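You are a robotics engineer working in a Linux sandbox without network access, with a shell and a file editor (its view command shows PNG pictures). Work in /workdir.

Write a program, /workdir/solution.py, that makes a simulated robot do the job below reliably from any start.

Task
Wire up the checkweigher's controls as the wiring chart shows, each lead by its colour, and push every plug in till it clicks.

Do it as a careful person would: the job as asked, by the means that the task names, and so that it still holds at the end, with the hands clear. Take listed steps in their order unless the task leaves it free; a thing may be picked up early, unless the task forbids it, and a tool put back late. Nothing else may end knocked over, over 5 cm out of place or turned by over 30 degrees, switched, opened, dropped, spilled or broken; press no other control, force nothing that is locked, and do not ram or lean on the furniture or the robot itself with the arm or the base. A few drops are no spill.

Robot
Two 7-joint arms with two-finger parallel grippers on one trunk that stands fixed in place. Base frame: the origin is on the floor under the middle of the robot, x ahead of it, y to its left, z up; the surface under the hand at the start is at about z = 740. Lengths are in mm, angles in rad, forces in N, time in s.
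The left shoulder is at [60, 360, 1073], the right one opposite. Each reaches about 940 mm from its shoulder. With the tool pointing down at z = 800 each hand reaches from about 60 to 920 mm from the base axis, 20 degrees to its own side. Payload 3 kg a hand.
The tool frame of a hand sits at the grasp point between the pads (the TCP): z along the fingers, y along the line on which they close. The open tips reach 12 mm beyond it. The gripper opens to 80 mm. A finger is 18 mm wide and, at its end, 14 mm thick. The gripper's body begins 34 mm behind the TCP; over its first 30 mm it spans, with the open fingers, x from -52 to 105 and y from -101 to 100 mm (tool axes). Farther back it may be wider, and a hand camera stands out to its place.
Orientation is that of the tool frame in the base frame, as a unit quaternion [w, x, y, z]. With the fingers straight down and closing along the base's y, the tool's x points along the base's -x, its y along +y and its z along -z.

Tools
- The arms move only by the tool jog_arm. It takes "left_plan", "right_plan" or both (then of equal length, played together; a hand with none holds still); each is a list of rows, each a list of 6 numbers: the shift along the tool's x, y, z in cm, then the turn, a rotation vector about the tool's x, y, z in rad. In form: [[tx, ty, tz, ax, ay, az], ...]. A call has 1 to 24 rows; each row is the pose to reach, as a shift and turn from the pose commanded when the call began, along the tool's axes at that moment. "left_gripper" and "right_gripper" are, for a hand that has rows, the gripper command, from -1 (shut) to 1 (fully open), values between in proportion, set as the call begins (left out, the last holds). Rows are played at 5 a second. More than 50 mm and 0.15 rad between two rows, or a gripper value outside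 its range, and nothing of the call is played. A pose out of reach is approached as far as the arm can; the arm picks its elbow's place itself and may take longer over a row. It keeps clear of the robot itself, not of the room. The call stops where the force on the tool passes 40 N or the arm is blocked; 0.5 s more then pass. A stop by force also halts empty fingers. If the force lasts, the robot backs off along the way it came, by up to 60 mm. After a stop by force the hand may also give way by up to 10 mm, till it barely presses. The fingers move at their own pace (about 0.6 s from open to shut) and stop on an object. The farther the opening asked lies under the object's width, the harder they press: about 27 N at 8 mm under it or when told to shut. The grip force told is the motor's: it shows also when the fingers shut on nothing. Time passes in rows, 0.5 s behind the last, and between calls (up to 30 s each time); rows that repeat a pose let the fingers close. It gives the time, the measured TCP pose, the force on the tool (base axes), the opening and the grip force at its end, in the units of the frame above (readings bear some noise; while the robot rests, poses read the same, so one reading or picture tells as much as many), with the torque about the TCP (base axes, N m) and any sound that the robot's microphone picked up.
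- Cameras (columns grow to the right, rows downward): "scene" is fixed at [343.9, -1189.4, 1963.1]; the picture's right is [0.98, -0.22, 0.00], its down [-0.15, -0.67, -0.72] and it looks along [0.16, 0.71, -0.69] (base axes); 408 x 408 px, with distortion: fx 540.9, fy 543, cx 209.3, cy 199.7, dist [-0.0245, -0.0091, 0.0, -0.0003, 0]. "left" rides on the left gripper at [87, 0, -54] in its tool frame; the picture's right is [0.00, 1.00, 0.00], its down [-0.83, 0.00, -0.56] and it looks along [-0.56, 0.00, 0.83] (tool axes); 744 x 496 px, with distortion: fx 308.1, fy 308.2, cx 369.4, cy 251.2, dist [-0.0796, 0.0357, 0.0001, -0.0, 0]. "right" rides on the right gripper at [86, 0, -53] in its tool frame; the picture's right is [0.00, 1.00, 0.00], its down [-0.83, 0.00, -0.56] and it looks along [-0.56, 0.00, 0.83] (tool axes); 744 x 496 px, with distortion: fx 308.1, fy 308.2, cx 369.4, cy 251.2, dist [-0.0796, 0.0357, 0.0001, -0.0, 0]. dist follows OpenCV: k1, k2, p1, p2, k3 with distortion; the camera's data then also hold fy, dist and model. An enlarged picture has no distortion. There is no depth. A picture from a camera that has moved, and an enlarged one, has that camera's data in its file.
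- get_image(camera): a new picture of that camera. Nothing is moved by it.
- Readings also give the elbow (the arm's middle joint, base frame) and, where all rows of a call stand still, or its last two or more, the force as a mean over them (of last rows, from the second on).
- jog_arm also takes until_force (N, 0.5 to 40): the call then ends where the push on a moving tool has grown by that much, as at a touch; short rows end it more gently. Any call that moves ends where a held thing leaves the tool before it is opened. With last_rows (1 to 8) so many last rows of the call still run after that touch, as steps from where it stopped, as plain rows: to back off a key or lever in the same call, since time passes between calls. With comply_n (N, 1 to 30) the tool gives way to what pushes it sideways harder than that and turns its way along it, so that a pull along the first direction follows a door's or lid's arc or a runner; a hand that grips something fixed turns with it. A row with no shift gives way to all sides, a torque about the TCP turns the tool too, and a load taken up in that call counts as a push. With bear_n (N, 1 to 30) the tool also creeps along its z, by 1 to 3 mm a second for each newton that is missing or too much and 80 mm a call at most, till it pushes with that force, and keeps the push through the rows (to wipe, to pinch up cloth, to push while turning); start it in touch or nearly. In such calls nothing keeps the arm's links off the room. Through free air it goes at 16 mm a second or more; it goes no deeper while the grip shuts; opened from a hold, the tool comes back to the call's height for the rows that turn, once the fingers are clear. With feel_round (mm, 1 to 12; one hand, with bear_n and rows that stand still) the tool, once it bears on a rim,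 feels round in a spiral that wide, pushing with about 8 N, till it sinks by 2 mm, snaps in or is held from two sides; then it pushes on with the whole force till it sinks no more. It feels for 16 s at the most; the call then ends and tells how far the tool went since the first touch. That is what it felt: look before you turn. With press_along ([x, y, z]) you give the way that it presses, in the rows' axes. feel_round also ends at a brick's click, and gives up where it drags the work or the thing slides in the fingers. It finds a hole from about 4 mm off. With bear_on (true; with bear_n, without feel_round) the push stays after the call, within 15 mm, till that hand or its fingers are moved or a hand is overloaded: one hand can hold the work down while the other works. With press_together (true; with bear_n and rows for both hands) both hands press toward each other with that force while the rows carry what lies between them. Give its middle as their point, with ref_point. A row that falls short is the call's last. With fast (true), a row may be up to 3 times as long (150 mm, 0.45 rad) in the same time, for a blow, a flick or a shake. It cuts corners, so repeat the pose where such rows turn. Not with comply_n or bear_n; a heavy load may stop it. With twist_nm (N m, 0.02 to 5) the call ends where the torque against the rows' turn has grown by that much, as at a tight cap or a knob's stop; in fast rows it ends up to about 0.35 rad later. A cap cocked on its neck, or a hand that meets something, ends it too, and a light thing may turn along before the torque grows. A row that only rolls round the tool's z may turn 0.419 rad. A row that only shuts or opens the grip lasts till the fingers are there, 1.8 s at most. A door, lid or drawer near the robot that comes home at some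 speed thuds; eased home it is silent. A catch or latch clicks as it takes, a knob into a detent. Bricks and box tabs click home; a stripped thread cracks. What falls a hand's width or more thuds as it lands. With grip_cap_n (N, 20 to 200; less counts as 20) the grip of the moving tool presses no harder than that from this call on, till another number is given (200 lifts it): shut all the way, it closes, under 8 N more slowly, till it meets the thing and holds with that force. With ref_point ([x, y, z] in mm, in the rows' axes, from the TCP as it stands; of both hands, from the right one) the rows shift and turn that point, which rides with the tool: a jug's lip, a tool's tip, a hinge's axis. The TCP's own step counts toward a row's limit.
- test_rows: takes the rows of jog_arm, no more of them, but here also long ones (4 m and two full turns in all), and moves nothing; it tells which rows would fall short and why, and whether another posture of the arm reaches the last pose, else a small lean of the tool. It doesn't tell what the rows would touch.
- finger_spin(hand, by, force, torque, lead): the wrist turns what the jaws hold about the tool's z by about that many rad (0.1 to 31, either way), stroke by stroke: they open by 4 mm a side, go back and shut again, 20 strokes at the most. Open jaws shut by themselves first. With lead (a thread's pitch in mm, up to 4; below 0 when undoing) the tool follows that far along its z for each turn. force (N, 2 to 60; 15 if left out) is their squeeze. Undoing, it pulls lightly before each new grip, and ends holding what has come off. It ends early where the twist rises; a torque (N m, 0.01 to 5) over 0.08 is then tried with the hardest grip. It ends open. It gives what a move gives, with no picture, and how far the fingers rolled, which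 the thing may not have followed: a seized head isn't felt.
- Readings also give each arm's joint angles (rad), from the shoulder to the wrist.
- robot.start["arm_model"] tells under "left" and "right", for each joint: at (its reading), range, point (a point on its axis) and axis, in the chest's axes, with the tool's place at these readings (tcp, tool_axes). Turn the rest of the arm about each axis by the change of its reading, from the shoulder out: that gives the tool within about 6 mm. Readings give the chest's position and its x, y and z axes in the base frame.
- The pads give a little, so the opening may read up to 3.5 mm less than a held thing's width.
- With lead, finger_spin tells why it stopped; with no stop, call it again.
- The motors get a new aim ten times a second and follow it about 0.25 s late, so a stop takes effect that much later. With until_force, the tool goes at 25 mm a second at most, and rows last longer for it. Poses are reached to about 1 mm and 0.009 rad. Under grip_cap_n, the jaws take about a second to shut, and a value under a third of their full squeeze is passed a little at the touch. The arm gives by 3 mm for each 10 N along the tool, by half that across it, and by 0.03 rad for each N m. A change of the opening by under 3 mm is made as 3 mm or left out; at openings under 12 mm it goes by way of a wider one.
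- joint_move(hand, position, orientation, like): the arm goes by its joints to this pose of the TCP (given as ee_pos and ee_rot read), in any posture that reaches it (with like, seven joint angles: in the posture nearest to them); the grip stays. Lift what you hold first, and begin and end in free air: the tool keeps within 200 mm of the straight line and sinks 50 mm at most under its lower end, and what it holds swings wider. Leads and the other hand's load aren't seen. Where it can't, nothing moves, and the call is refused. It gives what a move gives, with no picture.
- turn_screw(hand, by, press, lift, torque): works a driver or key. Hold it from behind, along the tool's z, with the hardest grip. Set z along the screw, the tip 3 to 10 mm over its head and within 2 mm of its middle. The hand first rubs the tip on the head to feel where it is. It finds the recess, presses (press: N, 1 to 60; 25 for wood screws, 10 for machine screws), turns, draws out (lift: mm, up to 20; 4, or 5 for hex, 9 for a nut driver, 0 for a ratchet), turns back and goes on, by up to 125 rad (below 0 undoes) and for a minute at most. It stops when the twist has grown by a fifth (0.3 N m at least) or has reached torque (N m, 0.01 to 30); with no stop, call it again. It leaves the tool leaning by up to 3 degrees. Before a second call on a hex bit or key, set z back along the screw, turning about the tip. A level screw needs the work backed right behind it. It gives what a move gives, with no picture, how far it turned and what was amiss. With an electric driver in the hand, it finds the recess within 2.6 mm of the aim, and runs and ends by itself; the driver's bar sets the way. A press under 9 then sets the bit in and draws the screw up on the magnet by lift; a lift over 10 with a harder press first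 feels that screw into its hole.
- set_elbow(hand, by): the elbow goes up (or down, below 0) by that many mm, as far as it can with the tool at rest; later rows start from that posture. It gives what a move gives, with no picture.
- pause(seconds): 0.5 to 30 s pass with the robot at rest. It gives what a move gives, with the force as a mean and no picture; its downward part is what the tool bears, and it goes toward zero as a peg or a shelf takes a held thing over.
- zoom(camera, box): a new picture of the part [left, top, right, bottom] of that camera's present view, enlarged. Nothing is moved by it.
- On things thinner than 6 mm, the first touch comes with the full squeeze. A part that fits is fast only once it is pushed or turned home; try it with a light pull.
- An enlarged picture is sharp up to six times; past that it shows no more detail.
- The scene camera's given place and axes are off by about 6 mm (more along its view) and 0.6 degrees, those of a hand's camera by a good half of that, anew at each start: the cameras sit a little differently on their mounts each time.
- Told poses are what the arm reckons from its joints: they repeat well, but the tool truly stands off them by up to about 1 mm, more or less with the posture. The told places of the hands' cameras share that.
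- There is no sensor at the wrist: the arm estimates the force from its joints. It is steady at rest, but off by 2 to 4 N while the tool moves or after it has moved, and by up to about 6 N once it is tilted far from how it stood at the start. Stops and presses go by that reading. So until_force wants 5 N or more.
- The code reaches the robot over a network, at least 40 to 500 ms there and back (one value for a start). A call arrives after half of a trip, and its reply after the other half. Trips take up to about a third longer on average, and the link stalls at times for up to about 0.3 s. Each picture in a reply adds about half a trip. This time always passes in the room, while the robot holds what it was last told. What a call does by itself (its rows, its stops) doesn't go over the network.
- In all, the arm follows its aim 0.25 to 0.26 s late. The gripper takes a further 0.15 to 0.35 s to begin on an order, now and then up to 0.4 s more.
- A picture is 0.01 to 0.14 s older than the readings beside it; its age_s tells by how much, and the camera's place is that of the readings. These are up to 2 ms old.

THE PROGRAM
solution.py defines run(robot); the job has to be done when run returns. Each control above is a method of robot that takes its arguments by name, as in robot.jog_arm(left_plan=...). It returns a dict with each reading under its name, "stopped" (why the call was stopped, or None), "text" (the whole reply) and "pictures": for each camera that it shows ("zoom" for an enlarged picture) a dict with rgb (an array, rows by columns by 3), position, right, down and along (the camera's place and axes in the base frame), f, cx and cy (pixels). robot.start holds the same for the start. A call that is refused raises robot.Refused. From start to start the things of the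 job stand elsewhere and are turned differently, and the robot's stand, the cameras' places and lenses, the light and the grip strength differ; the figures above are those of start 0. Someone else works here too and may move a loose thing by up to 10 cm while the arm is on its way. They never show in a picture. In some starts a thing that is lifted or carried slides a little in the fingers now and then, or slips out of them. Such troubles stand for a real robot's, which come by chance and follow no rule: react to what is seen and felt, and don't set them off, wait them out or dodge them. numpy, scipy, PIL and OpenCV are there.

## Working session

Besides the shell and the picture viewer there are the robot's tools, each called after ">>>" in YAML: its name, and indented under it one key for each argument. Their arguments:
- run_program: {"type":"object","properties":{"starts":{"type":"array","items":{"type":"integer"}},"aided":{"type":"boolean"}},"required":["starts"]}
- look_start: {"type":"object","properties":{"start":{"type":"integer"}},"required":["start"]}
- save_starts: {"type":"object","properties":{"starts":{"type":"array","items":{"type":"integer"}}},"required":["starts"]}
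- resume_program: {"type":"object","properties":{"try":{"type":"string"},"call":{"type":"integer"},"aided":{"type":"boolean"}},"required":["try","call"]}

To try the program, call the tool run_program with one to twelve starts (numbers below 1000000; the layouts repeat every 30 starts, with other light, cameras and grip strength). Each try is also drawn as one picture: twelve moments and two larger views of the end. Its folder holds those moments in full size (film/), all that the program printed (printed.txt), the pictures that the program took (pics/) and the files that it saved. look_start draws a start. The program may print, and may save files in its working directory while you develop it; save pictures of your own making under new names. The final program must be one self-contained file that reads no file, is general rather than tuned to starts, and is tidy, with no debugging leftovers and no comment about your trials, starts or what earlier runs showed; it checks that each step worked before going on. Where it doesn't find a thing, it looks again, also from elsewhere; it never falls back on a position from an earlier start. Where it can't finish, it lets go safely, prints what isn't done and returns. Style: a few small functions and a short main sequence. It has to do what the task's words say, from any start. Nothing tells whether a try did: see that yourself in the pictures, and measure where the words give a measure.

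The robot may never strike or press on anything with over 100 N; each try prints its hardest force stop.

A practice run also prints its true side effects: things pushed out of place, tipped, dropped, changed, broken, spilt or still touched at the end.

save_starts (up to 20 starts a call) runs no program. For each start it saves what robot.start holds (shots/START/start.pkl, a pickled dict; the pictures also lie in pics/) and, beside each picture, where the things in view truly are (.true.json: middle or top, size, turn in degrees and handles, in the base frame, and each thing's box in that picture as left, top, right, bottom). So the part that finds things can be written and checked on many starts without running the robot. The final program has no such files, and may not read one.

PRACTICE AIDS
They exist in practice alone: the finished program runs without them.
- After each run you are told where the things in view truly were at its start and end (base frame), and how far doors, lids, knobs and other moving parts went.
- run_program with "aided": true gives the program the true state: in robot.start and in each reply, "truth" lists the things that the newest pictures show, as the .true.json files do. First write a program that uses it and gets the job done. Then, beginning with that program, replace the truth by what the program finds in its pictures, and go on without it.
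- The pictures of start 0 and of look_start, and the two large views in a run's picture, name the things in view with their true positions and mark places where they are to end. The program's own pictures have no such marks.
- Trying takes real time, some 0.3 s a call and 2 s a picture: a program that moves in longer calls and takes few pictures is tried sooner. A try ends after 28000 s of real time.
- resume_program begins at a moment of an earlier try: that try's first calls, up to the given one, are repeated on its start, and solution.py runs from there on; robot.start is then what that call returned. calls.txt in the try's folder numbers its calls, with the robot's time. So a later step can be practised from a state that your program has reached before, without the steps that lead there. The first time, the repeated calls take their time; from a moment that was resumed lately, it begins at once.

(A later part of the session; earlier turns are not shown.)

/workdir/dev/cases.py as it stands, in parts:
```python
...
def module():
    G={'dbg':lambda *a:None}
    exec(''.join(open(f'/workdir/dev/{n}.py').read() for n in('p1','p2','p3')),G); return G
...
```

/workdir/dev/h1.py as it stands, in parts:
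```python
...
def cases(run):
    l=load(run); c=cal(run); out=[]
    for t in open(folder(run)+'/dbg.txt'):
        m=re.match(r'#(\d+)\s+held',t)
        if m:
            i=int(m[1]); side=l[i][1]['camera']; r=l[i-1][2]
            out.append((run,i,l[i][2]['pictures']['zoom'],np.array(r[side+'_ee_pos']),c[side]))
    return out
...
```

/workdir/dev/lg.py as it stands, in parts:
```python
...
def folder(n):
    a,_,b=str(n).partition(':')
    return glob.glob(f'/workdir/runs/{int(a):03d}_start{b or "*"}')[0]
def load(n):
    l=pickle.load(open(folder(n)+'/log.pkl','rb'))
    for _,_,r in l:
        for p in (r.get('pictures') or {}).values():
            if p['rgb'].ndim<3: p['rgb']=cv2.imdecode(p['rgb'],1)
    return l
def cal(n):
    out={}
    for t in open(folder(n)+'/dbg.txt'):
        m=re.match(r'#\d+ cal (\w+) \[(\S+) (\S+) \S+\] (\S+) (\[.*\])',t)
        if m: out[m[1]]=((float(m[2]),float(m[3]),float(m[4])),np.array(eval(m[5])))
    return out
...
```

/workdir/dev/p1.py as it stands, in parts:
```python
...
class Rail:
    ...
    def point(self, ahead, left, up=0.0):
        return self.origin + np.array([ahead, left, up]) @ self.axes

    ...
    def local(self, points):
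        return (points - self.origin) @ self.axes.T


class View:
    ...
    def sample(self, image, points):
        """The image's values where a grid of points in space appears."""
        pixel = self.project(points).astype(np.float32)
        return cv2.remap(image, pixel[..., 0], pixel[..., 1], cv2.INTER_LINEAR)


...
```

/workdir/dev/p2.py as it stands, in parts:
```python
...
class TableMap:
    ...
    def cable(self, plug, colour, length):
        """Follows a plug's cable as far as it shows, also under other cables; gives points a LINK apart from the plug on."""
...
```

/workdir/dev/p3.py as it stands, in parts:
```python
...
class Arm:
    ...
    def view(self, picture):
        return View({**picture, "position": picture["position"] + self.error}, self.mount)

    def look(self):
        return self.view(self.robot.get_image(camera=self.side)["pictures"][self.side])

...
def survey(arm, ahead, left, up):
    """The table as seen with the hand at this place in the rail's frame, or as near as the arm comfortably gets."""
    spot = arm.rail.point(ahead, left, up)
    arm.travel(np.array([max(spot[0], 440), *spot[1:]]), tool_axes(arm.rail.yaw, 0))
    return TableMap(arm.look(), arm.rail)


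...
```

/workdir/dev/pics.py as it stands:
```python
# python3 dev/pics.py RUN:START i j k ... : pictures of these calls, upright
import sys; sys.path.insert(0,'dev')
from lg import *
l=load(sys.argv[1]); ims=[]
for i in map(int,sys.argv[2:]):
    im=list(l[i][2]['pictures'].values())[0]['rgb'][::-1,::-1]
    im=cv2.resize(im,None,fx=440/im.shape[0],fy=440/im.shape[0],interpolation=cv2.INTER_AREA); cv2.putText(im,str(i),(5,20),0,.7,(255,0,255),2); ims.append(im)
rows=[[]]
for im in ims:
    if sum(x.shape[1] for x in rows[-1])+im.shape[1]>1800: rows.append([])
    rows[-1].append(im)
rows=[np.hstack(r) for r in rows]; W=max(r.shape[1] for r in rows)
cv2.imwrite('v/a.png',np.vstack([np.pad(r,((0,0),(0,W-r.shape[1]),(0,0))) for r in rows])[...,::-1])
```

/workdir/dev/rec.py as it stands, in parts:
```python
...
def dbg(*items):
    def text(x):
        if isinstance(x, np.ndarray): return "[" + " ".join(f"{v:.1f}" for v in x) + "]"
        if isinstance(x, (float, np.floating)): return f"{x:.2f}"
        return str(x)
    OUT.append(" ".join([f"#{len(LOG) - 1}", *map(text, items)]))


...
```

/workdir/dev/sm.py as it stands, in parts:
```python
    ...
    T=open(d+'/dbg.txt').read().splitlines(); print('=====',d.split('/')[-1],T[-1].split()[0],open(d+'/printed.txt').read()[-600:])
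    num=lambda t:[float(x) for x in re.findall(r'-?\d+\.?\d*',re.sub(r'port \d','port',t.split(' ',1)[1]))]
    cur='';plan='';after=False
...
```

```bash
cd /workdir && python3 dev/lg.py 30:4 165 172; echo; python3 dev/lg.py 30:26 141 147; echo; python3 dev/lg.py 30:29 157 163; echo;  python3 dev/lg.py 30:56 243 249; echo; python3 dev/lg.py 30:58 141 148; echo;  python3 dev/lg.py 30:6 190 197; echo;  python3 dev/lg.py 30:6 146 152; python3 - <<'E'
import sys; sys.path.insert(0,'/workdir/dev')
import lg
l=lg.load('30:29'); print(l[160][2]['text']); l=lg.load('30:26'); print(l[143][2]['text'])
E
```

```text
165 278.4 8 {'right_gripper': -0.55} [427.6, -96.3, 781.7] [-0.3, -1.2, 0.1] 18.0  [] []
166 280.5 7 {'until_force': 7} [428.3, -96.6, 757.0] [-0.6, -1.1, 0.1] 18.0  [] []
167 281.9 3 {'until_force': 7} [428.0, -96.7, 752.4] [-0.4, -0.9, 0.1] 18.0 stopped in row 3 (right hand): the force on the tool passed its limit at 40 N (the reading [] []
168 283.3 2 {'right_gripper': -1.0} [427.9, -96.8, 752.5] [-0.5, -1.0, 0.0] 3.5  [] []
169 284.1 1 {} [427.9, -96.8, 755.5] [-0.4, -0.9, -1.0] 3.5  [] []
170 289.6 24 {'until_force': 7} [359.7, -3.5, 754.8] [1.3, -0.7, 0.5] 3.5  [] []
171 290.4 1 {'until_force': 7} [357.1, 0.3, 754.6] [1.4, -1.4, 0.9] 3.5  [] []
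172 291.8 2 {'right_gripper': -0.55} [357.0, 0.5, 754.6] [1.2, -1.2, 0.8] 17.6  [] []

141 244.2 9 {'left_gripper': -0.55} [505.2, 235.2, 780.8] [-2.5, -3.1, -1.1] 18.4  [] []
142 246.2 7 {'until_force': 7} [505.3, 234.9, 756.9] [-1.2, 0.7, -0.5] 18.4  [] []
143 247.7 3 {'until_force': 7} [505.0, 235.4, 752.4] [-0.6, 0.1, -1.4] 18.4 stopped in row 3 (left hand): the force on the tool passed its limit at 40 N (the readings [] []
144 249.1 2 {'left_gripper': -1.0} [505.0, 235.4, 752.4] [-0.6, 0.1, -1.4] 2.7  [] []
145 250.0 1 {} [504.9, 235.3, 754.8] [-1.3, -1.0, 0.2] 2.7  [] []
146 253.6 15 {'until_force': 7} [440.5, 262.6, 754.8] [-1.1, -1.8, -0.4] 2.7  [] []
147 254.9 2 {'left_gripper': -0.55} [440.4, 262.6, 754.8] [-0.8, -1.9, -0.2] 17.7  [] []

157 252.3 9 {'left_gripper': -0.55} [546.2, 236.9, 781.9] [1.2, 0.3, 0.4] 17.7  [] []
158 254.2 7 {'until_force': 7} [546.4, 236.9, 755.9] [-0.3, 0.7, 0.6] 17.7  [] []
159 255.4 3 {'until_force': 7} [546.3, 236.7, 752.1] [-0.3, 0.6, 1.3] 17.7  [] []
160 256.4 2 {'left_gripper': -1.0} [546.3, 236.5, 752.3] [0.5, 0.5, 0.8] 3.2 stopped in row 1 (left hand): the force on the tool passed its limit at 40 N (the readings [] []
161 257.1 1 {} [546.1, 236.6, 755.5] [-0.1, -0.3, 0.2] 3.2  [] []
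162 261.8 19 {'until_force': 7} [464.5, 273.2, 754.4] [1.2, 0.9, 0.6] 3.2  [] []
163 262.9 2 {'left_gripper': -0.55} [464.5, 273.0, 754.5] [1.0, 0.6, 1.1] 18.2  [] []

243 497.1 11 {'right_gripper': -0.55} [432.3, -114.9, 782.0] [0.3, 1.5, 0.8] 18.0  [] []
244 499.4 7 {'until_force': 7} [432.2, -115.1, 756.6] [-0.2, 1.4, 2.8] 18.0  [] []
245 500.8 3 {'until_force': 7} [432.4, -115.5, 752.5] [0.7, -0.4, 3.0] 18.0  [] []
246 502.3 2 {'right_gripper': -1.0} [432.4, -115.4, 752.6] [1.0, 1.9, 0.6] 4.3 stopped in row 1 (right hand): the force on the tool passed its limit at 40 N (the reading [] []
247 503.3 1 {} [432.6, -115.3, 754.9] [0.4, 1.5, 0.1] 4.3  [] []
248 508.0 19 {'until_force': 7} [342.2, -120.5, 754.3] [2.6, 0.5, 0.3] 4.3  [] []
249 509.5 2 {'right_gripper': -0.55} [342.2, -120.5, 754.3] [2.4, 0.6, 0.4] 18.2  [] []

141 260.4 8 {'left_gripper': -0.55} [543.8, 221.3, 781.8] [0.8, 1.1, 1.4] 17.8  [] []
142 262.6 7 {'until_force': 7} [543.8, 222.3, 756.9] [-0.4, 2.5, 1.8] 17.8  [] []
143 263.9 3 {'until_force': 7} [544.2, 221.8, 752.4] [-1.3, 2.3, 3.5] 17.8  [] []
144 265.1 2 {'left_gripper': -1.0} [544.9, 221.6, 752.5] [-0.5, 2.0, 1.9] 2.7 stopped in row 1 (left hand): the force on the tool passed its limit at 40 N (the readings [] []
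145 266.0 1 {} [544.6, 222.0, 755.5] [-0.4, 3.0, 1.4] 2.7  [] []
146 271.6 24 {'until_force': 7} [495.7, 328.1, 754.2] [2.8, 0.3, 0.5] 2.7  [] []
147 273.7 7 {'until_force': 7} [481.0, 358.9, 754.5] [3.7, -0.6, 1.1] 2.7  [] []
148 275.4 2 {'left_gripper': -0.55} [481.1, 358.7, 754.5] [3.8, 0.2, 0.8] 17.8  [] []

190 385.4 8 {'left_gripper': -0.55} [430.1, 24.0, 780.8] [-0.2, 1.8, 1.2] 17.8  [] []
191 387.8 7 {'until_force': 7} [430.3, 24.1, 755.2] [0.8, 0.4, 1.9] 17.8  [] []
192 389.3 3 {'until_force': 7} [430.4, 24.0, 752.7] [-0.6, 2.6, 6.6] 17.4  [] []
193 390.7 2 {'left_gripper': -1.0} [430.4, 24.0, 752.7] [1.1, -0.1, -0.4] 3.4 stopped in row 1 (left hand): the force on the tool passed its limit at 40 N (the readings [] []
194 391.8 1 {} [430.6, 24.0, 755.6] [0.3, 1.6, -1.1] 3.4  [] []
195 397.4 24 {'until_force': 7} [394.1, 134.2, 754.5] [0.7, -0.5, -0.1] 3.4  [] []
196 399.7 7 {'until_force': 7} [384.0, 166.4, 754.9] [0.0, 0.2, 0.0] 3.4  [] []
197 401.4 2 {'left_gripper': -0.55} [383.9, 166.3, 754.8] [-0.7, 0.7, 0.1] 18.4  [] []

146 295.9 9 {'left_gripper': -0.55} [508.0, 293.7, 780.2] [-0.7, 0.5, 0.0] 18.2  [] []
147 298.1 7 {'until_force': 7} [508.8, 293.3, 755.6] [0.2, 0.4, 1.9] 18.2  [] []
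148 299.8 3 {'until_force': 7} [508.6, 293.6, 752.6] [0.4, 1.2, 1.7] 18.2 stopped in row 3 (left hand): the force on the tool changed by as much as was asked; the c [] []
149 301.2 2 {'left_gripper': -1.0} [508.6, 293.6, 752.6] [0.7, 0.9, 1.4] 3.4  [] []
150 302.4 1 {} [508.6, 293.4, 755.6] [1.3, 1.0, -0.1] 3.4  [] []
151 306.1 14 {'until_force': 7} [442.7, 314.9, 755.1] [0.3, 0.4, 1.4] 3.4  [] []
152 307.6 2 {'left_gripper': -0.55} [442.7, 314.9, 755.0] [0.3, 0.5, 1.5] 18.2  [] []
time: 256.4
left_ee_pos: [546.3, 236.5, 752.3]
left_ee_rot: [0.002, 0.206, 0.979, 0.0]
left_wrist_force: [0.5, 0.5, 0.8]
left_mean force: [-0.44, 0.34, 2.91]
left_ft_torque: [-0.02, 0.0, 0.05]
left_width: 3.2
left_finger_force: 29.4
left_joint angles: [0.157, 0.524, 0.07, 2.342, -0.126, 0.276, -0.077]
left_elbow: [285.2, 318.0, 1306.2]
right_ee_pos: [589.8, -600.2, 940.0]
right_ee_rot: [-0.001, 0.001, 1.0, 0.002]
right_wrist_force: [2.5, -0.2, 0.4]
right_mean force: [2.66, -0.22, 0.61]
right_ft_torque: [0.11, 0.32, -0.06]
right_width: 25.3
right_finger_force: 0.0
right_joint angles: [-0.6, 0.269, 0.18, 2.08, -0.063, 0.801, -0.38]
right_elbow: [202.0, -439.0, 1356.0]
left joints allow a turn about the tool's z of: [4.189, -2.967]
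chest position: [-0.0, 0.1, 1073.0]
chest axes: [[1.0, 0.0, 0.0], [0.0, 1.0, 0.0], [0.0, 0.0, 1.0]]
stops so far: 1, the hardest at 40 N
stopped in row 1 (left hand): the force on the tool passed its limit at 40 N (the readings are from after the stop); the commanded pose is now the measured one
time: 247.7
left_ee_pos: [505.0, 235.4, 752.4]
left_ee_rot: [0.0, 0.199, 0.98, 0.001]
left_wrist_force: [-0.6, 0.1, -1.4]
left_ft_torque: [0.07, -0.08, 0.01]
left_width: 18.4
left_finger_force: 0.2
left_joint angles: [-0.787, 0.796, 0.89, 2.356, -1.265, 0.623, 0.724]
left_elbow: [289.9, 499.8, 1257.1]
right_ee_pos: [589.4, -600.4, 940.8]
right_ee_rot: [0.002, 0.0, 1.0, -0.002]
right_wrist_force: [-0.1, 0.1, 0.9]
right_ft_torque: [0.21, 0.01, 0.13]
right_width: 25.2
right_finger_force: 0.1
right_joint angles: [-0.471, 0.258, 0.047, 2.089, -0.019, 0.789, -0.414]
right_elbow: [205.1, -428.9, 1357.1]
left joints allow a turn about the tool's z of: [4.363, -2.967]
chest position: [-0.0, 0.0, 1073.0]
chest axes: [[1.0, 0.0, 0.0], [0.0, 1.0, 0.0], [0.0, 0.0, 1.0]]
stops so far: 1, the hardest at 40 N
stopped in row 3 (left hand): the force on the tool passed its limit at 40 N (the readings are from after the stop); the commanded pose is now the measured one
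```

```bash
cd /workdir && cat > dev/tw.py <<'E'
# python3 dev/tw.py RUN:START... : each tow, before (with the plan) and after
import sys,re,pickle,numpy as np,cv2
sys.path.insert(0,'/workdir/dev')
import lg,cases
G=cases.module()
ims=[]
for arg in sys.argv[1:]:
    key,_,only=arg.partition('@')
    L=lg.load(key); cal=lg.cal(key); T=open(lg.folder(key)+'/dbg.txt').read().splitlines(); plan=None
    def top(i):
        side=L[i][1]['camera']; rail=G['Rail'](*cal[side][0]); view=G['View'](L[i][2]['pictures'][side],cal[side][1])
        tm=G['TableMap'](view,rail); return tm,view.sample(view.rgb,tm.grid).copy()
    for t in T:
        w=t.split(); n=int(w[0][1:]); v=[float(x) for x in re.findall(r'-?\d+\.?\d*',t.split(' ',1)[1])]
        if w[1]=='PLAN': plan=v
        if w[1]=='tow' and len(v)>=5 and (not only or str(n) in only.split(',')):
            tm,rgb=top(n)
            px=lambda a,l:(int(l+700),int(a+420))
            cv2.arrowedLine(rgb,px(*v[1:3]),px(*v[3:5]),(255,255,255),1,tipLength=0.1)
            d=G['heading'](plan[6]); cv2.arrowedLine(rgb,px(plan[4]-20*d[0],plan[5]-20*d[1]),px(plan[4]+29*d[0],plan[5]+29*d[1]),(255,0,255),1)
            m=next(i for i in range(n+1,len(L)) if L[i][0]=='get_image'); _,rgb2=top(m)
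            cv2.arrowedLine(rgb2,px(plan[4]-20*d[0],plan[5]-20*d[1]),px(plan[4]+29*d[0],plan[5]+29*d[1]),(255,0,255),1)
            b=int(np.clip(v[2]+700,220,1100))
            for im,txt in((rgb,f'{key} #{n}'),(rgb2,f'after #{m}')):
                im=im[50:,b-220:b+220][::-1,::-1].copy(); cv2.putText(im,txt,(5,360),0,.5,(255,255,0),1); ims.append(im)
while len(ims)%4: ims.append(ims[0]*0)
cv2.imwrite('v/a.png',np.vstack([np.hstack(ims[k:k+4]) for k in range(0,len(ims),4)])[...,::-1])
E
python3 dev/tw.py 30:4 30:58@181,220,246,270,333
```

```text
(no output)
```

View /workdir/v/a.png

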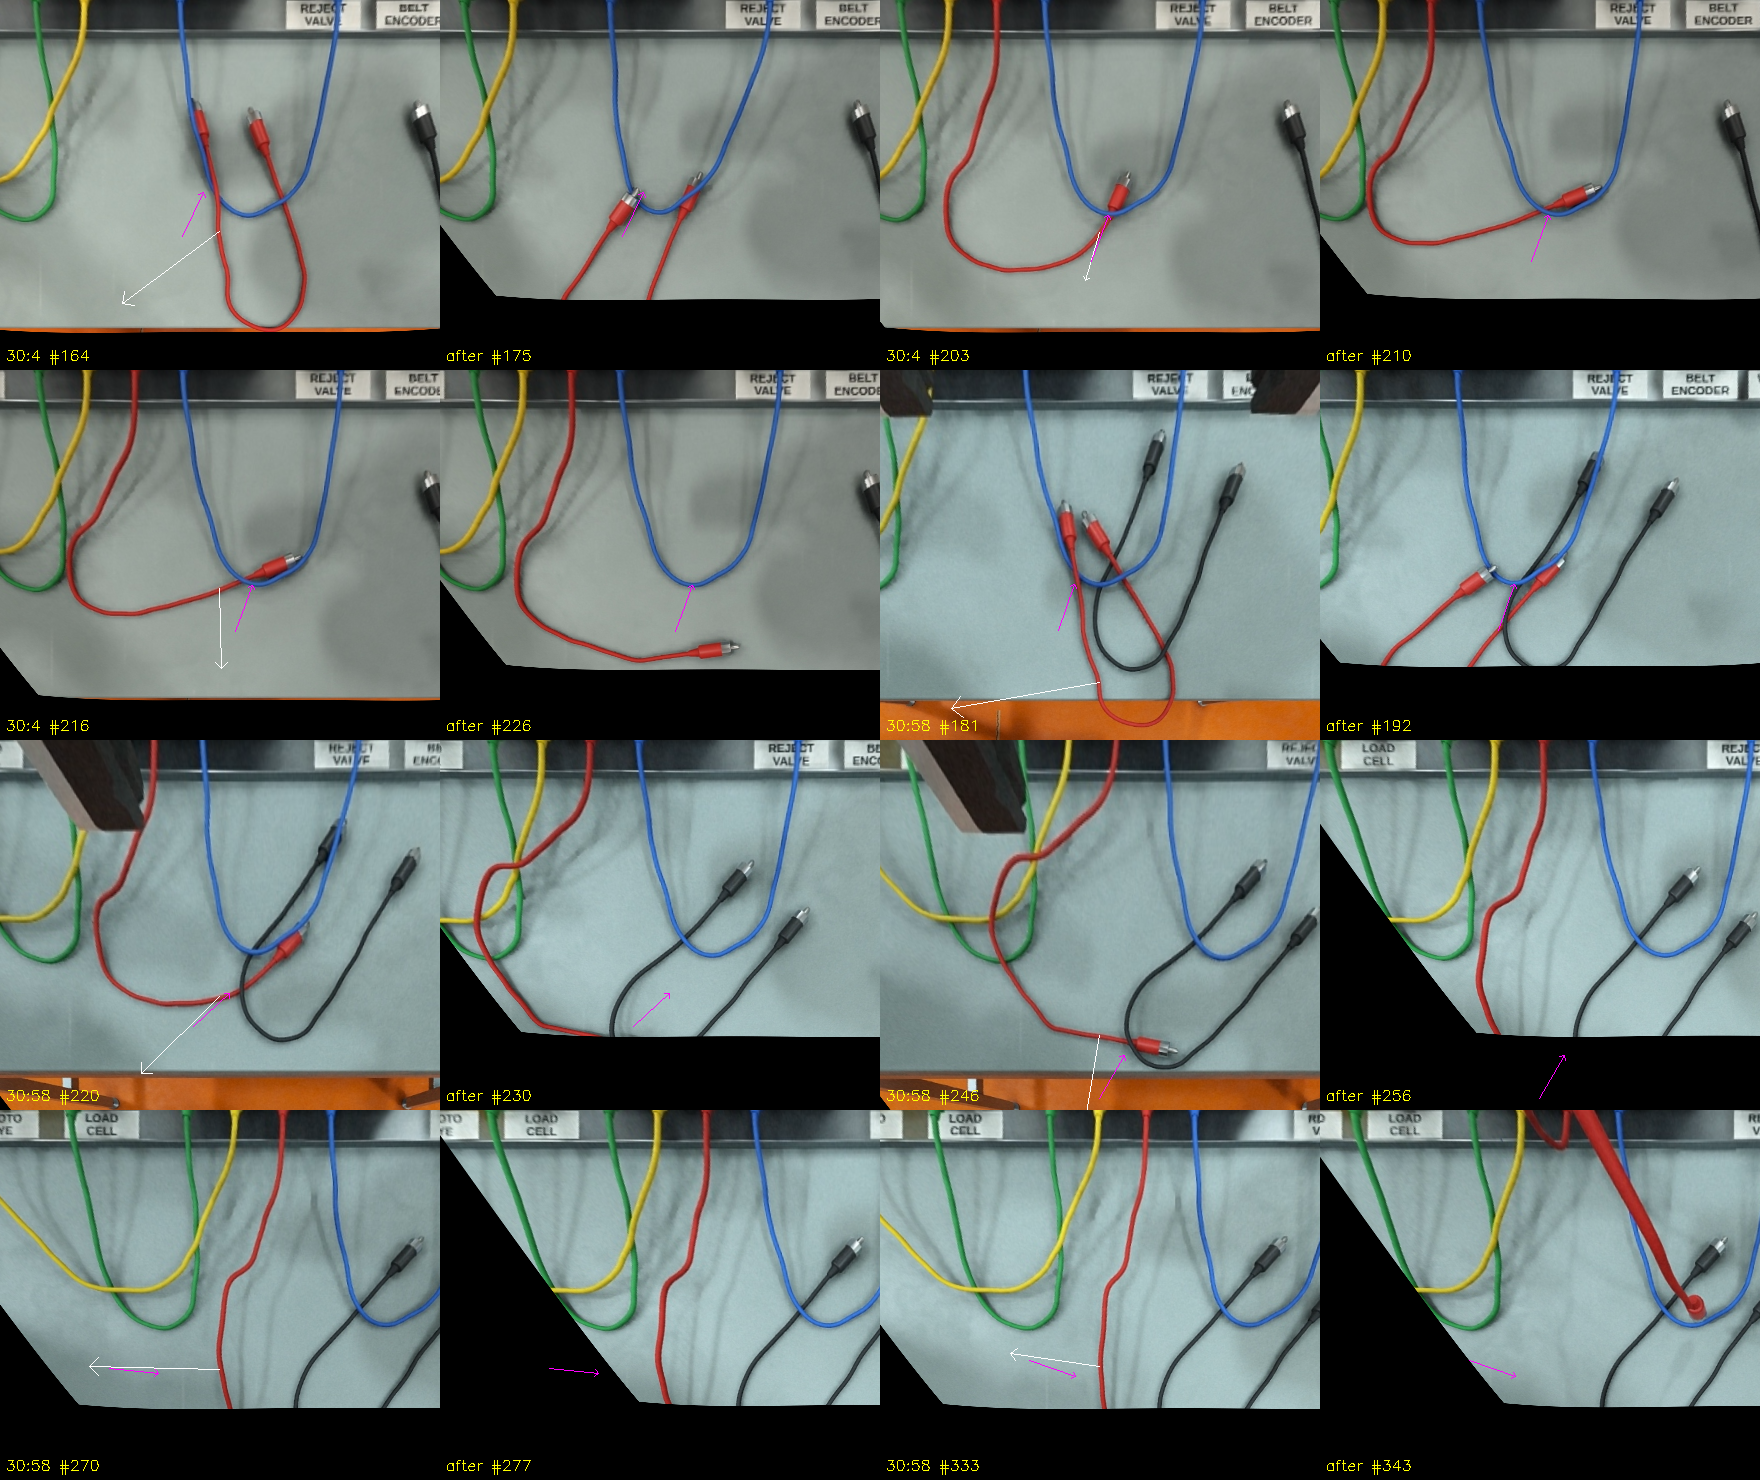

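```bash
cd /workdir && cat > dev/t16.py <<'E'
# table edge in the rail's frame, and tow outcomes against predictions
import sys,re,glob,pickle,numpy as np,cv2
sys.path.insert(0,'/workdir/dev')
import lg,cases
G=cases.module()
rows=[]
for R in sys.argv[1:]:
 for d in sorted(glob.glob(f'/workdir/runs/{int(R):03d}_*')):
    key=f"{R}:{d.split('start')[-1]}"
    L=lg.load(key); cal=lg.cal(key); T=open(d+'/dbg.txt').read().splitlines(); plan=None; pend=None; edges=[]; wired=set()
    for t in T:
        w=t.split(); n=int(w[0][1:]); v=[float(x) for x in re.findall(r'-?\d+\.?\d*',t.split(' ',1)[1])]
        if w[1] in G['CHART']: colour=w[1]; sock=' '.join(w[2:-1])
        if w[1]=='push' and 'snap' in t: wired.add(sock)
        if w[1]=='PLAN': plan=v
        if w[1]=='close':
            if pend and pend.get('ok') and pend['colour']==colour:
                pend['after']=v[:3]; rows.append(pend)
            pend=None; close=v
        if w[1]=='towed' and pend and v[3]>1.5: pend['ok']=True
        if w[1]=='tow' and len(v)>=5 and w[2]=='True':
            side=L[n][1]['camera']; rail=G['Rail'](*cal[side][0]); view=G['View'](L[n][2]['pictures'][side],cal[side][1])
            tm=G['TableMap'](view,rail); rgb=view.sample(view.rgb,tm.grid-7.3*G['UP']).astype(float)
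            b=int(v[2]+700); col=np.median(rgb[:,b-80:b+80],1); s=tm.seen[:,b]
            ref=col[200]; off=np.where(s[:200]&(np.abs(col[:200]/col[:200].sum(1,keepdims=True).clip(1)-ref/ref.sum()).sum(1)>0.08))[0]
            if len(off): edges.append(int(off.max()-420))
            plug=G['Plug'](rail.point(close[0],close[1],G['PLUG_Z']-G['SOCKET_Z']),G['heading'](close[2]))
            cab=tm.cable(plug,colour,450)
            pend=dict(key=key,n=n,colour=colour,before=close[:3],pinch=v[1:3],goal=v[3:5],s=plan[1],pred=plan[4:7],seated=[x for x in G['CHART'][colour] if x in wired],cable=rail.local(cab)[:,:2])
    print(key,round(cal['left'][0][0]),edges)
pickle.dump(rows,open('dev/tows.pkl','wb'))
for r in rows:
    rigid=np.array(r['before'][:2])+np.array(r['goal'])-r['pinch']; a=np.array(r['after'])
    print(r['key'],r['n'],r['colour'],len(r['seated']),'s',r['s'],'len',len(r['cable'])*5,'pull',(np.array(r['goal'])-r['pinch']).round(),'yaw',round(r['before'][2]),'->',round(a[2]),'pred',round(r['pred'][2]),'err trac',(a[:2]-r['pred'][:2]).round(),'err rigid',(a[:2]-rigid).round())
E
python3 dev/t16.py 30
```

```text
30:13 710 [-329]
30:17 759 [-328, -328, -330]
30:21 660 [-329]
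30:25 760 [-329, -303, -331]
30:26 660 [-329, -329]
30:29 710 [-330]
30:4 659 [-329, -329, -329]
30:56 659 [-329, -329, -328, -329, -329]
30:58 760 [-330, -258, -332]
30:6 660 [-329, -329]
30:7 710 [-329]
30:89 709 [-330]
30:13 140 yellow 1 s 80.0 len 450 pull [-84.  33.] yaw -11 -> -38 pred -19 err trac [-20. -26.] err rigid [-19. -35.]
30:13 244 black 1 s 40.0 len 435 pull [-28. -11.] yaw 32 -> 41 pred 27 err trac [ 0. 10.] err rigid [5. 7.]
30:17 97 green 1 s 90.0 len 450 pull [-137.   30.] yaw -40 -> -76 pred -21 err trac [-51.  11.] err rigid [-24.  47.]
30:17 157 yellow 1 s 90.0 len 450 pull [-86.  51.] yaw -10 -> -55 pred -25 err trac [-21. -29.] err rigid [-25. -48.]
30:17 197 red 0 s 110.0 len 450 pull [-103.   38.] yaw -10 -> -17 pred -15 err trac [-2. -7.] err rigid [ -2. -22.]
30:17 254 red 1 s 60.0 len 450 pull [-13. -59.] yaw 48 -> 64 pred 66 err trac [ 0. -1.] err rigid [-12.   9.]
30:17 319 black 1 s 40.0 len 415 pull [-28. -10.] yaw 23 -> 56 pred 23 err trac [-12.  18.] err rigid [-8. 16.]
30:21 140 yellow 1 s 60.0 len 450 pull [-39.  31.] yaw 2 -> -82 pred -25 err trac [-44. -29.] err rigid [-46. -45.]
30:21 180 red 0 s 160.0 len 450 pull [-16. -58.] yaw 36 -> 62 pred 28 err trac [-18.  14.] err rigid [-40.  49.]
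30:21 239 red 1 s 40.0 len 450 pull [-48. -14.] yaw 43 -> 86 pred 25 err trac [10. 53.] err rigid [19. 42.]
30:21 255 red 1 s 50.0 len 450 pull [-70.   6.] yaw 86 -> 90 pred 23 err trac [-35.  27.] err rigid [ 6. -3.]
30:25 140 yellow 1 s 60.0 len 450 pull [-76.  24.] yaw -24 -> -54 pred -19 err trac [-11. -26.] err rigid [ -6. -22.]
30:25 180 red 0 s 40.0 len 450 pull [-34.  21.] yaw -13 -> -23 pred -24 err trac [-3.  3.] err rigid [-2. -4.]
30:25 199 red 0 s 40.0 len 450 pull [-29.   8.] yaw -23 -> -14 pred -18 err trac [-2.  4.] err rigid [2. 6.]
30:25 265 black 0 s 50.0 len 450 pull [-59.  10.] yaw -23 -> -14 pred -12 err trac [-3.  2.] err rigid [2. 8.]
30:26 140 yellow 1 s 50.0 len 450 pull [-64.  28.] yaw -21 -> -46 pred -23 err trac [-12. -20.] err rigid [ -9. -21.]
30:26 180 red 0 s 50.0 len 450 pull [-89.  13.] yaw 10 -> 6 pred -5 err trac [-0. -3.] err rigid [  3. -16.]
30:26 271 black 1 s 140.0 len 445 pull [-103. -109.] yaw -64 -> 61 pred 7 err trac [-28.  15.] err rigid [ -1. 165.]
30:29 97 green 1 s 50.0 len 450 pull [-51. -31.] yaw 10 -> 37 pred 25 err trac [ 2. 14.] err rigid [ 2. 26.]
30:29 156 yellow 1 s 70.0 len 450 pull [-82.  36.] yaw -17 -> -45 pred -22 err trac [-21. -25.] err rigid [-19. -30.]
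30:29 196 red 0 s 110.0 len 450 pull [-98.  50.] yaw -7 -> -25 pred -18 err trac [-2. -9.] err rigid [ -6. -38.]
30:4 164 red 0 s 110.0 len 450 pull [-71.  97.] yaw 17 -> -39 pred -26 err trac [6. 8.] err rigid [-14. -80.]
30:4 216 red 1 s 60.0 len 450 pull [-80.  -3.] yaw -68 -> -82 pred -20 err trac [-38. -28.] err rigid [-3.  7.]
30:56 148 yellow 1 s 70.0 len 450 pull [-71.  37.] yaw -20 -> -46 pred -25 err trac [-17. -22.] err rigid [-16. -27.]
30:56 188 red 0 s 50.0 len 450 pull [-89.  14.] yaw 10 -> 5 pred -5 err trac [-1. -0.] err rigid [  2. -13.]
30:56 226 red 1 s 110.0 len 450 pull [-25. -31.] yaw 35 -> 54 pred 39 err trac [-11.  20.] err rigid [-15.  27.]
30:56 242 red 1 s 80.0 len 450 pull [-90.  -6.] yaw 54 -> 62 pred 24 err trac [-36.  34.] err rigid [-5. -7.]
30:56 301 black 1 s 100.0 len 445 pull [-83. -56.] yaw -73 -> 45 pred 6 err trac [-26.   9.] err rigid [ 1. 89.]
30:58 140 yellow 1 s 150.0 len 450 pull [-62. 136.] yaw 26 -> -66 pred -32 err trac [  5. -38.] err rigid [ -41. -163.]
30:58 181 red 0 s 160.0 len 450 pull [-26. 148.] yaw 10 -> -53 pred -20 err trac [28. 32.] err rigid [ -28. -112.]
30:58 220 red 1 s 90.0 len 360 pull [-77.  78.] yaw -42 -> -101 pred -48 err trac [-32.  12.] err rigid [-24.  15.]
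30:58 246 red 1 s 50.0 len 340 pull [-89.  15.] yaw -101 -> -38 pred -30 err trac [ 244. -280.] err rigid [ 298. -255.]
30:6 145 yellow 1 s 40.0 len 450 pull [-66.  22.] yaw -28 -> -62 pred -20 err trac [-16. -24.] err rigid [-11. -20.]
30:6 189 red 0 s 150.0 len 450 pull [-47. 143.] yaw 26 -> -50 pred -29 err trac [ 11. -15.] err rigid [ -41. -152.]
30:6 211 red 0 s 40.0 len 450 pull [-68.  58.] yaw -50 -> -11 pred -42 err trac [33. 18.] err rigid [41. 23.]
30:6 279 black 0 s 50.0 len 190 pull [-70.  -8.] yaw 6 -> 10 pred 6 err trac [1. 5.] err rigid [3. 5.]
30:7 140 yellow 1 s 150.0 len 450 pull [-50. 142.] yaw 18 -> -62 pred -35 err trac [  9. -36.] err rigid [ -48. -158.]
30:7 245 black 1 s 40.0 len 435 pull [-46. -20.] yaw 23 -> 41 pred 23 err trac [-0. 10.] err rigid [ 3. 10.]
30:89 97 green 1 s 50.0 len 450 pull [-52. -31.] yaw 11 -> 36 pred 25 err trac [ 4. 14.] err rigid [ 4. 25.]
30:89 156 yellow 1 s 70.0 len 450 pull [-81.  38.] yaw -18 -> -47 pred -24 err trac [-21. -25.] err rigid [-20. -30.]
30:89 196 red 0 s 110.0 len 450 pull [-107.   54.] yaw -7 -> -20 pred -19 err trac [-3. -2.] err rigid [ -8. -31.]
```

```bash
cd /workdir && show(){ awk -v a=$2 -v b=$3 '{n=substr($1,2)+0; if(n>=a&&n<=b&&$2!="PLAN")print substr($0,1,170)}' runs/030_start$1/dbg.txt; }; show 4 228 262; python3 dev/lg.py 30:4 229 250; echo; show 26 236 262; python3 dev/lg.py 30:26 236 246; echo; show 6 116 180;  python3 dev/lg.py 30:6 130 140;  python3 dev/lg.py 30:6 173 180
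```

```text
#230   close [-280.6 -117.8] -82.12 0.66 room 48.68
#234   grasp [0.3 0.2 -0.5] 13.60 [-1.9 0.2 1.0]
#238   sight 24.00 [-0.0 -0.1 0.2] [0.0 0.1 0.2] [-2.702, -0.443, 2.862, 2.447, -0.176, -0.169, 0.389]
#239   held [0.3 -0.0 0.5] -0.54 0.59 13.60 red
#241   before [-3.1 -0.2 -0.4] [-0.3 -0.7 -1.1]
#242   push [9.8 0.1 -1.0] [-20.0 0.0 3.9] 13.40 heard: snap
#246    ! []  OUT OF REACH
#251  seen black [-128.7 -281.4] 18.25 0.69 0.55
#252  seen black [-102.9 -361.4] 18.52 0.68 0.56
#252 black warning beacon right
#255   close [-103.0 -362.4] 17.34 0.58 room 59.10
#259   grasp [0.1 -0.2 -0.2] 13.60 [0.2 0.8 0.9]
229 get_image {'camera': 'right'}
230 zoom {'camera': 'right', 'box': [340, 109, 478, 247]}
231 391.3 7 {'right_gripper': np.float64(-0.2875)} [379.6, -136.5, 784.5] [-0.2, 0.6, 1.7] 27.9  [] []
232 393.3 7 {'until_force': 7} [378.9, -136.4, 760.1] [-1.6, 0.6, 1.3] 27.9  [] []
233 394.5 3 {'until_force': 7} [378.9, -135.9, 755.0] [-1.9, 0.2, 1.0] 27.9  [] []
234 395.9 2 {'right_gripper': -1.0} [378.9, -135.9, 755.0] [-1.9, 0.2, 1.0] 13.6  [] []
235 397.8 6 {} [372.1, -115.2, 774.9] [-0.2, 1.3, 0.4] 13.6  [] []
236 399.0 3 {} [372.0, -115.0, 817.2] [-1.2, 0.4, 0.1] 13.6  [] []
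237 403.2 17 {} [604.2, -266.1, 825.1] [-0.7, -0.5, 0.3] 13.6  [] []
238 get_image {'camera': 'right'}
239 zoom {'camera': 'right', 'box': [298, 292, 440, 435]}
240 406.5 9 {} [623.1, -290.2, 787.3] [-0.7, -0.3, -1.1] 13.6  [] []
241 407.3 1 {} [625.1, -290.4, 786.9] [-0.3, -0.7, -1.1] 13.6  [] []
242 409.5 8 {} [638.0, -290.2, 786.5] [-20.0, 0.0, 3.9] 13.4  ['heard: snap'] []
243 410.6 2 {} [638.0, -290.2, 786.4] [-2.6, -0.3, -0.5] 13.4  [] []
244 411.8 2 {'right_gripper': -0.375} [639.3, -290.2, 786.8] [0.6, -0.3, -0.3] 24.4  [] []
245 413.4 5 {} [602.1, -290.5, 863.2] [0.2, 0.2, -0.2] 24.4  [] []
246 415.2 7 {'right_gripper': 1.0} [599.0, -289.9, 864.2] [0.4, 0.3, 0.9] 80.1  [] []
247 416.0 1 {} [598.9, -290.2, 889.4] [0.7, 1.2, -1.0] 80.1  [] []
248 418.5 8 {} [589.1, -599.7, 940.2] [0.0, 0.3, 0.7] 80.1  [] []
249 421.7 13 {} [470.0, -240.0, 929.5] [0.2, 0.1, 0.6] 80.1  [] []
250 get_image {'camera': 'right'}

#238   close [-180.3 -334.6] -57.77 0.57 room 35.34
#239    ! []  OUT OF REACH
#241    ! [] stopped in row 3 (right hand): the force on the tool changed by as much as was asked; the commanded pose now lies on the row's line, as far along as the tool
#242   grasp [-0.5 -0.1 0.3] 13.30 [0.8 -0.4 0.3]
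#246   sight 24.00 [-0.0 0.2 -1.0] [0.0 -0.1 0.8] [0.311, 0.449, -0.33, 2.393, -0.806, -0.169, 0.866]
#247   held [0.1 -0.4 -0.4] -0.08 0.51 13.30 black
#249   before [-4.0 0.4 -0.3] [-0.6 0.0 0.6]
#250   push [9.1 0.3 -0.5] [-21.0 0.5 4.4] 13.30 heard: snap
#256  seen black [-111.2 -272.9] -81.01 0.63 0.55
#256 black port 5 right
#259   close [-112.3 -274.4] -78.18 0.56 room 15.80
#261    ! [] stopped in row 7 (right hand): the force on the tool changed by as much as was asked; the commanded pose now lies on the row's line, as far along as the tool
#261   grasp [1.5 0.8 13.7] 33.70 [1.0 0.9 0.8]
236 398.0 11 {'right_gripper': 1.0} [486.9, -317.7, 875.6] [-0.1, 1.5, 1.0] 79.9  [] []
237 get_image {'camera': 'right'}
238 zoom {'camera': 'right', 'box': [302, 120, 436, 254]}
239 402.6 7 {'right_gripper': np.float64(-0.42500000000000004)} [479.4, -306.0, 847.7] [0.3, 0.4, -0.3] 22.8  [] []
240 407.7 22 {'until_force': 7} [478.4, -303.0, 759.3] [0.1, -0.4, 0.9] 22.8  [] []
241 409.3 3 {'until_force': 7} [477.6, -302.6, 755.2] [1.3, -1.0, 0.4] 22.8 stopped in row 3 (right hand): the force on the tool changed by as much as was asked; the  [] []
242 410.8 2 {'right_gripper': -1.0} [477.6, -302.6, 755.2] [0.8, -0.4, 0.3] 13.3  [] []
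243 412.6 6 {} [465.7, -284.7, 774.6] [0.7, 0.5, -0.9] 13.3  [] []
244 413.9 3 {} [466.1, -283.7, 816.6] [1.4, 0.0, -0.8] 13.3  [] []
245 416.7 11 {} [604.2, -299.9, 824.9] [0.7, 0.5, -0.5] 13.3  [] []
246 get_image {'camera': 'right'}

#117   close [-108.7 314.0] -27.18 0.58 room 57.30
#121   grasp [0.9 -0.2 -0.6] 13.80 [0.6 1.5 3.6]
#125   sight -24.00 [0.0 -0.2 0.0] [0.0 -0.1 -0.0] [-0.068, 0.525, 0.288, 2.068, 2.119, -0.239, -2.025]
#126   held [-0.9 1.0 0.2] -0.37 0.56 13.60 yellow
#128   before [-3.1 -0.4 -0.2] [0.9 1.5 2.0]
#129   push [8.5 0.2 -0.4] [-25.4 -0.5 5.4] 13.60 heard: snap
#133    ! []  OUT OF REACH
#135    ! []  OUT OF REACH
#136    ! []  OUT OF REACH
#140  seen yellow [-117.4 193.9] -27.38 0.80 0.44
#140 yellow port 2 left
#143   close [-116.9 193.6] -28.39 0.55 room 0.00
#145   tow True 260.00 [-149.6 211.8] [-216.0 234.0]
#148    ! [] stopped in row 3 (left hand): the force on the tool changed by as much as was asked; the commanded pose now lies on the row's line, as far along as the tool 
#149   grasp [-1.2 0.9 0.9] 3.40 [0.7 0.9 1.4]
#151   towed [-0.7 0.1 3.4] 3.40 [0.3 0.4 1.4]
#156  seen yellow [-195.1 195.6] -61.73 0.99 0.62
#156 yellow port 2 left
#159   close [-194.4 195.8] -61.86 0.61 room 26.65
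#163   grasp [-0.1 0.6 0.2] 13.40 [0.5 0.3 3.3]
#167   sight 24.00 [-0.0 0.4 -0.0] [0.0 -0.3 -0.0] [0.499, 0.665, 0.033, 1.772, 2.517, -0.387, -2.073]
#168   held [0.1 0.5 -0.1] -0.71 0.60 13.40 yellow
#170   before [-4.0 0.8 0.2] [-0.2 2.5 2.0]
#171   push [7.9 0.2 -0.2] [-25.0 6.6 5.3] 13.40 heard: snap
#176    ! []  OUT OF REACH
130 262.8 2 {} [637.6, 365.0, 787.7] [-6.6, 0.4, 2.4] 13.6  [] []
131 264.9 2 {'left_gripper': -0.375} [637.6, 365.0, 787.7] [0.0, 0.7, 1.9] 24.6  [] []
132 266.8 5 {} [602.5, 364.5, 864.2] [1.1, 2.6, 1.1] 24.6  [] []
133 268.6 8 {'left_gripper': 1.0} [528.9, 298.6, 898.6] [0.7, 1.3, 1.7] 80.0  [] []
134 269.6 1 {} [528.9, 298.6, 898.5] [0.7, 1.4, 1.6] 80.0  [] []
135 270.7 8 {} [531.4, 317.5, 898.6] [0.6, 0.2, 0.9] 80.0  [] []
136 272.5 3 {} [463.6, 318.5, 933.3] [0.6, 2.4, 1.8] 80.0  [] []
137 joint_move {'hand': 'left', 'position': [590.0, 600.0, 940.0], 'orientation': [0, 0, 1, 0], 'like': [0.028, -0.091, 0.056, 2.183, 0.005, 1.049, 0.082]}
138 280.9 13 {} [467.8, 245.6, 928.5] [0.5, 2.5, 0.4] 80.0  [] []
139 get_image {'camera': 'left'}
140 zoom {'camera': 'left', 'box': [346, 199, 456, 309]}
173 346.9 2 {'left_gripper': -0.375} [637.2, 122.8, 788.1] [-0.1, 2.2, 2.2] 25.4  [] []
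174 348.8 5 {} [600.0, 122.6, 864.7] [0.8, 2.6, 2.5] 25.4  [] []
175 350.0 1 {} [600.1, 122.9, 890.4] [0.2, 1.9, 2.3] 25.4  [] []
176 351.9 13 {} [595.7, 282.7, 905.6] [0.7, 1.6, 2.5] 25.4  [] []
177 353.7 4 {} [450.3, 282.5, 940.1] [-0.3, 1.5, 1.7] 25.4  [] []
178 joint_move {'hand': 'left', 'position': [590.0, 600.0, 940.0], 'orientation': [0, 0, 1, 0], 'like': [0.028, -0.091, 0.056, 2.183, 0.005, 1.049, 0.082]}
179 362.8 17 {'right_gripper': 1.0} [466.8, -55.2, 930.2] [-0.6, -1.7, 3.1] 79.8  [] []
180 get_image {'camera': 'right'}
```

```bash
cd /workdir && python3 - <<'E'
import glob,re,numpy as np
pairs=[];none=0;tot=0;both=0
for d in sorted(glob.glob('runs/0[23][03457]_*')):
    try: T=open(d+'/dbg.txt').read().splitlines()
    except: continue
    last={};side=None;prevnone=False
    for t in T:
        w=t.split()
        if w[-1] in('left','right') and w[1] in('red','blue','green','yellow','black'): side=w[-1];prevnone=False
        if w[1]=='sight':
            tot+=1
            if 'None' in t:
                none+=1; both+=prevnone; prevnone=True; continue
            v=[float(x) for x in re.findall(r'-?\d+\.?\d*',t.split(' ',1)[1])]
            if len(v)<7: continue
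            e=np.array(v[1:4])+v[4:7]
            if side in last: pairs.append(np.r_[last[side][1:],e[1:]])
            last[side]=e
P=np.array(pairs); print(len(P),tot,none,both)
print('rms raw',np.sqrt((P[:,2:]**2).mean(0)),'rms with previous',np.sqrt(((P[:,2:]-P[:,:2])**2).mean(0)),'mean',P[:,2:].mean(0),'max',np.abs(P[:,2:]).max(0))
E
python3 dev/pics.py 30:26 257 258 259 264 268 && python3 dev/lg.py 30:26 259 263
```

```text
306 384 6 1
rms raw [0.25578279 0.37820526] rms with previous [0.28185891 0.34314006] mean [-0.00392157 -0.03300654] max [1.3 3.3]Traceback (most recent call last):
  File "/workdir/dev/pics.py", line 6, in <module>
    im=list(l[i][2]['pictures'].values())[0]['rgb'][::-1,::-1]
       ~~~~~~~~~~~~~~~~~~~~~~~~~~~~~~~~~~^^^
IndexError: list index out of range
```

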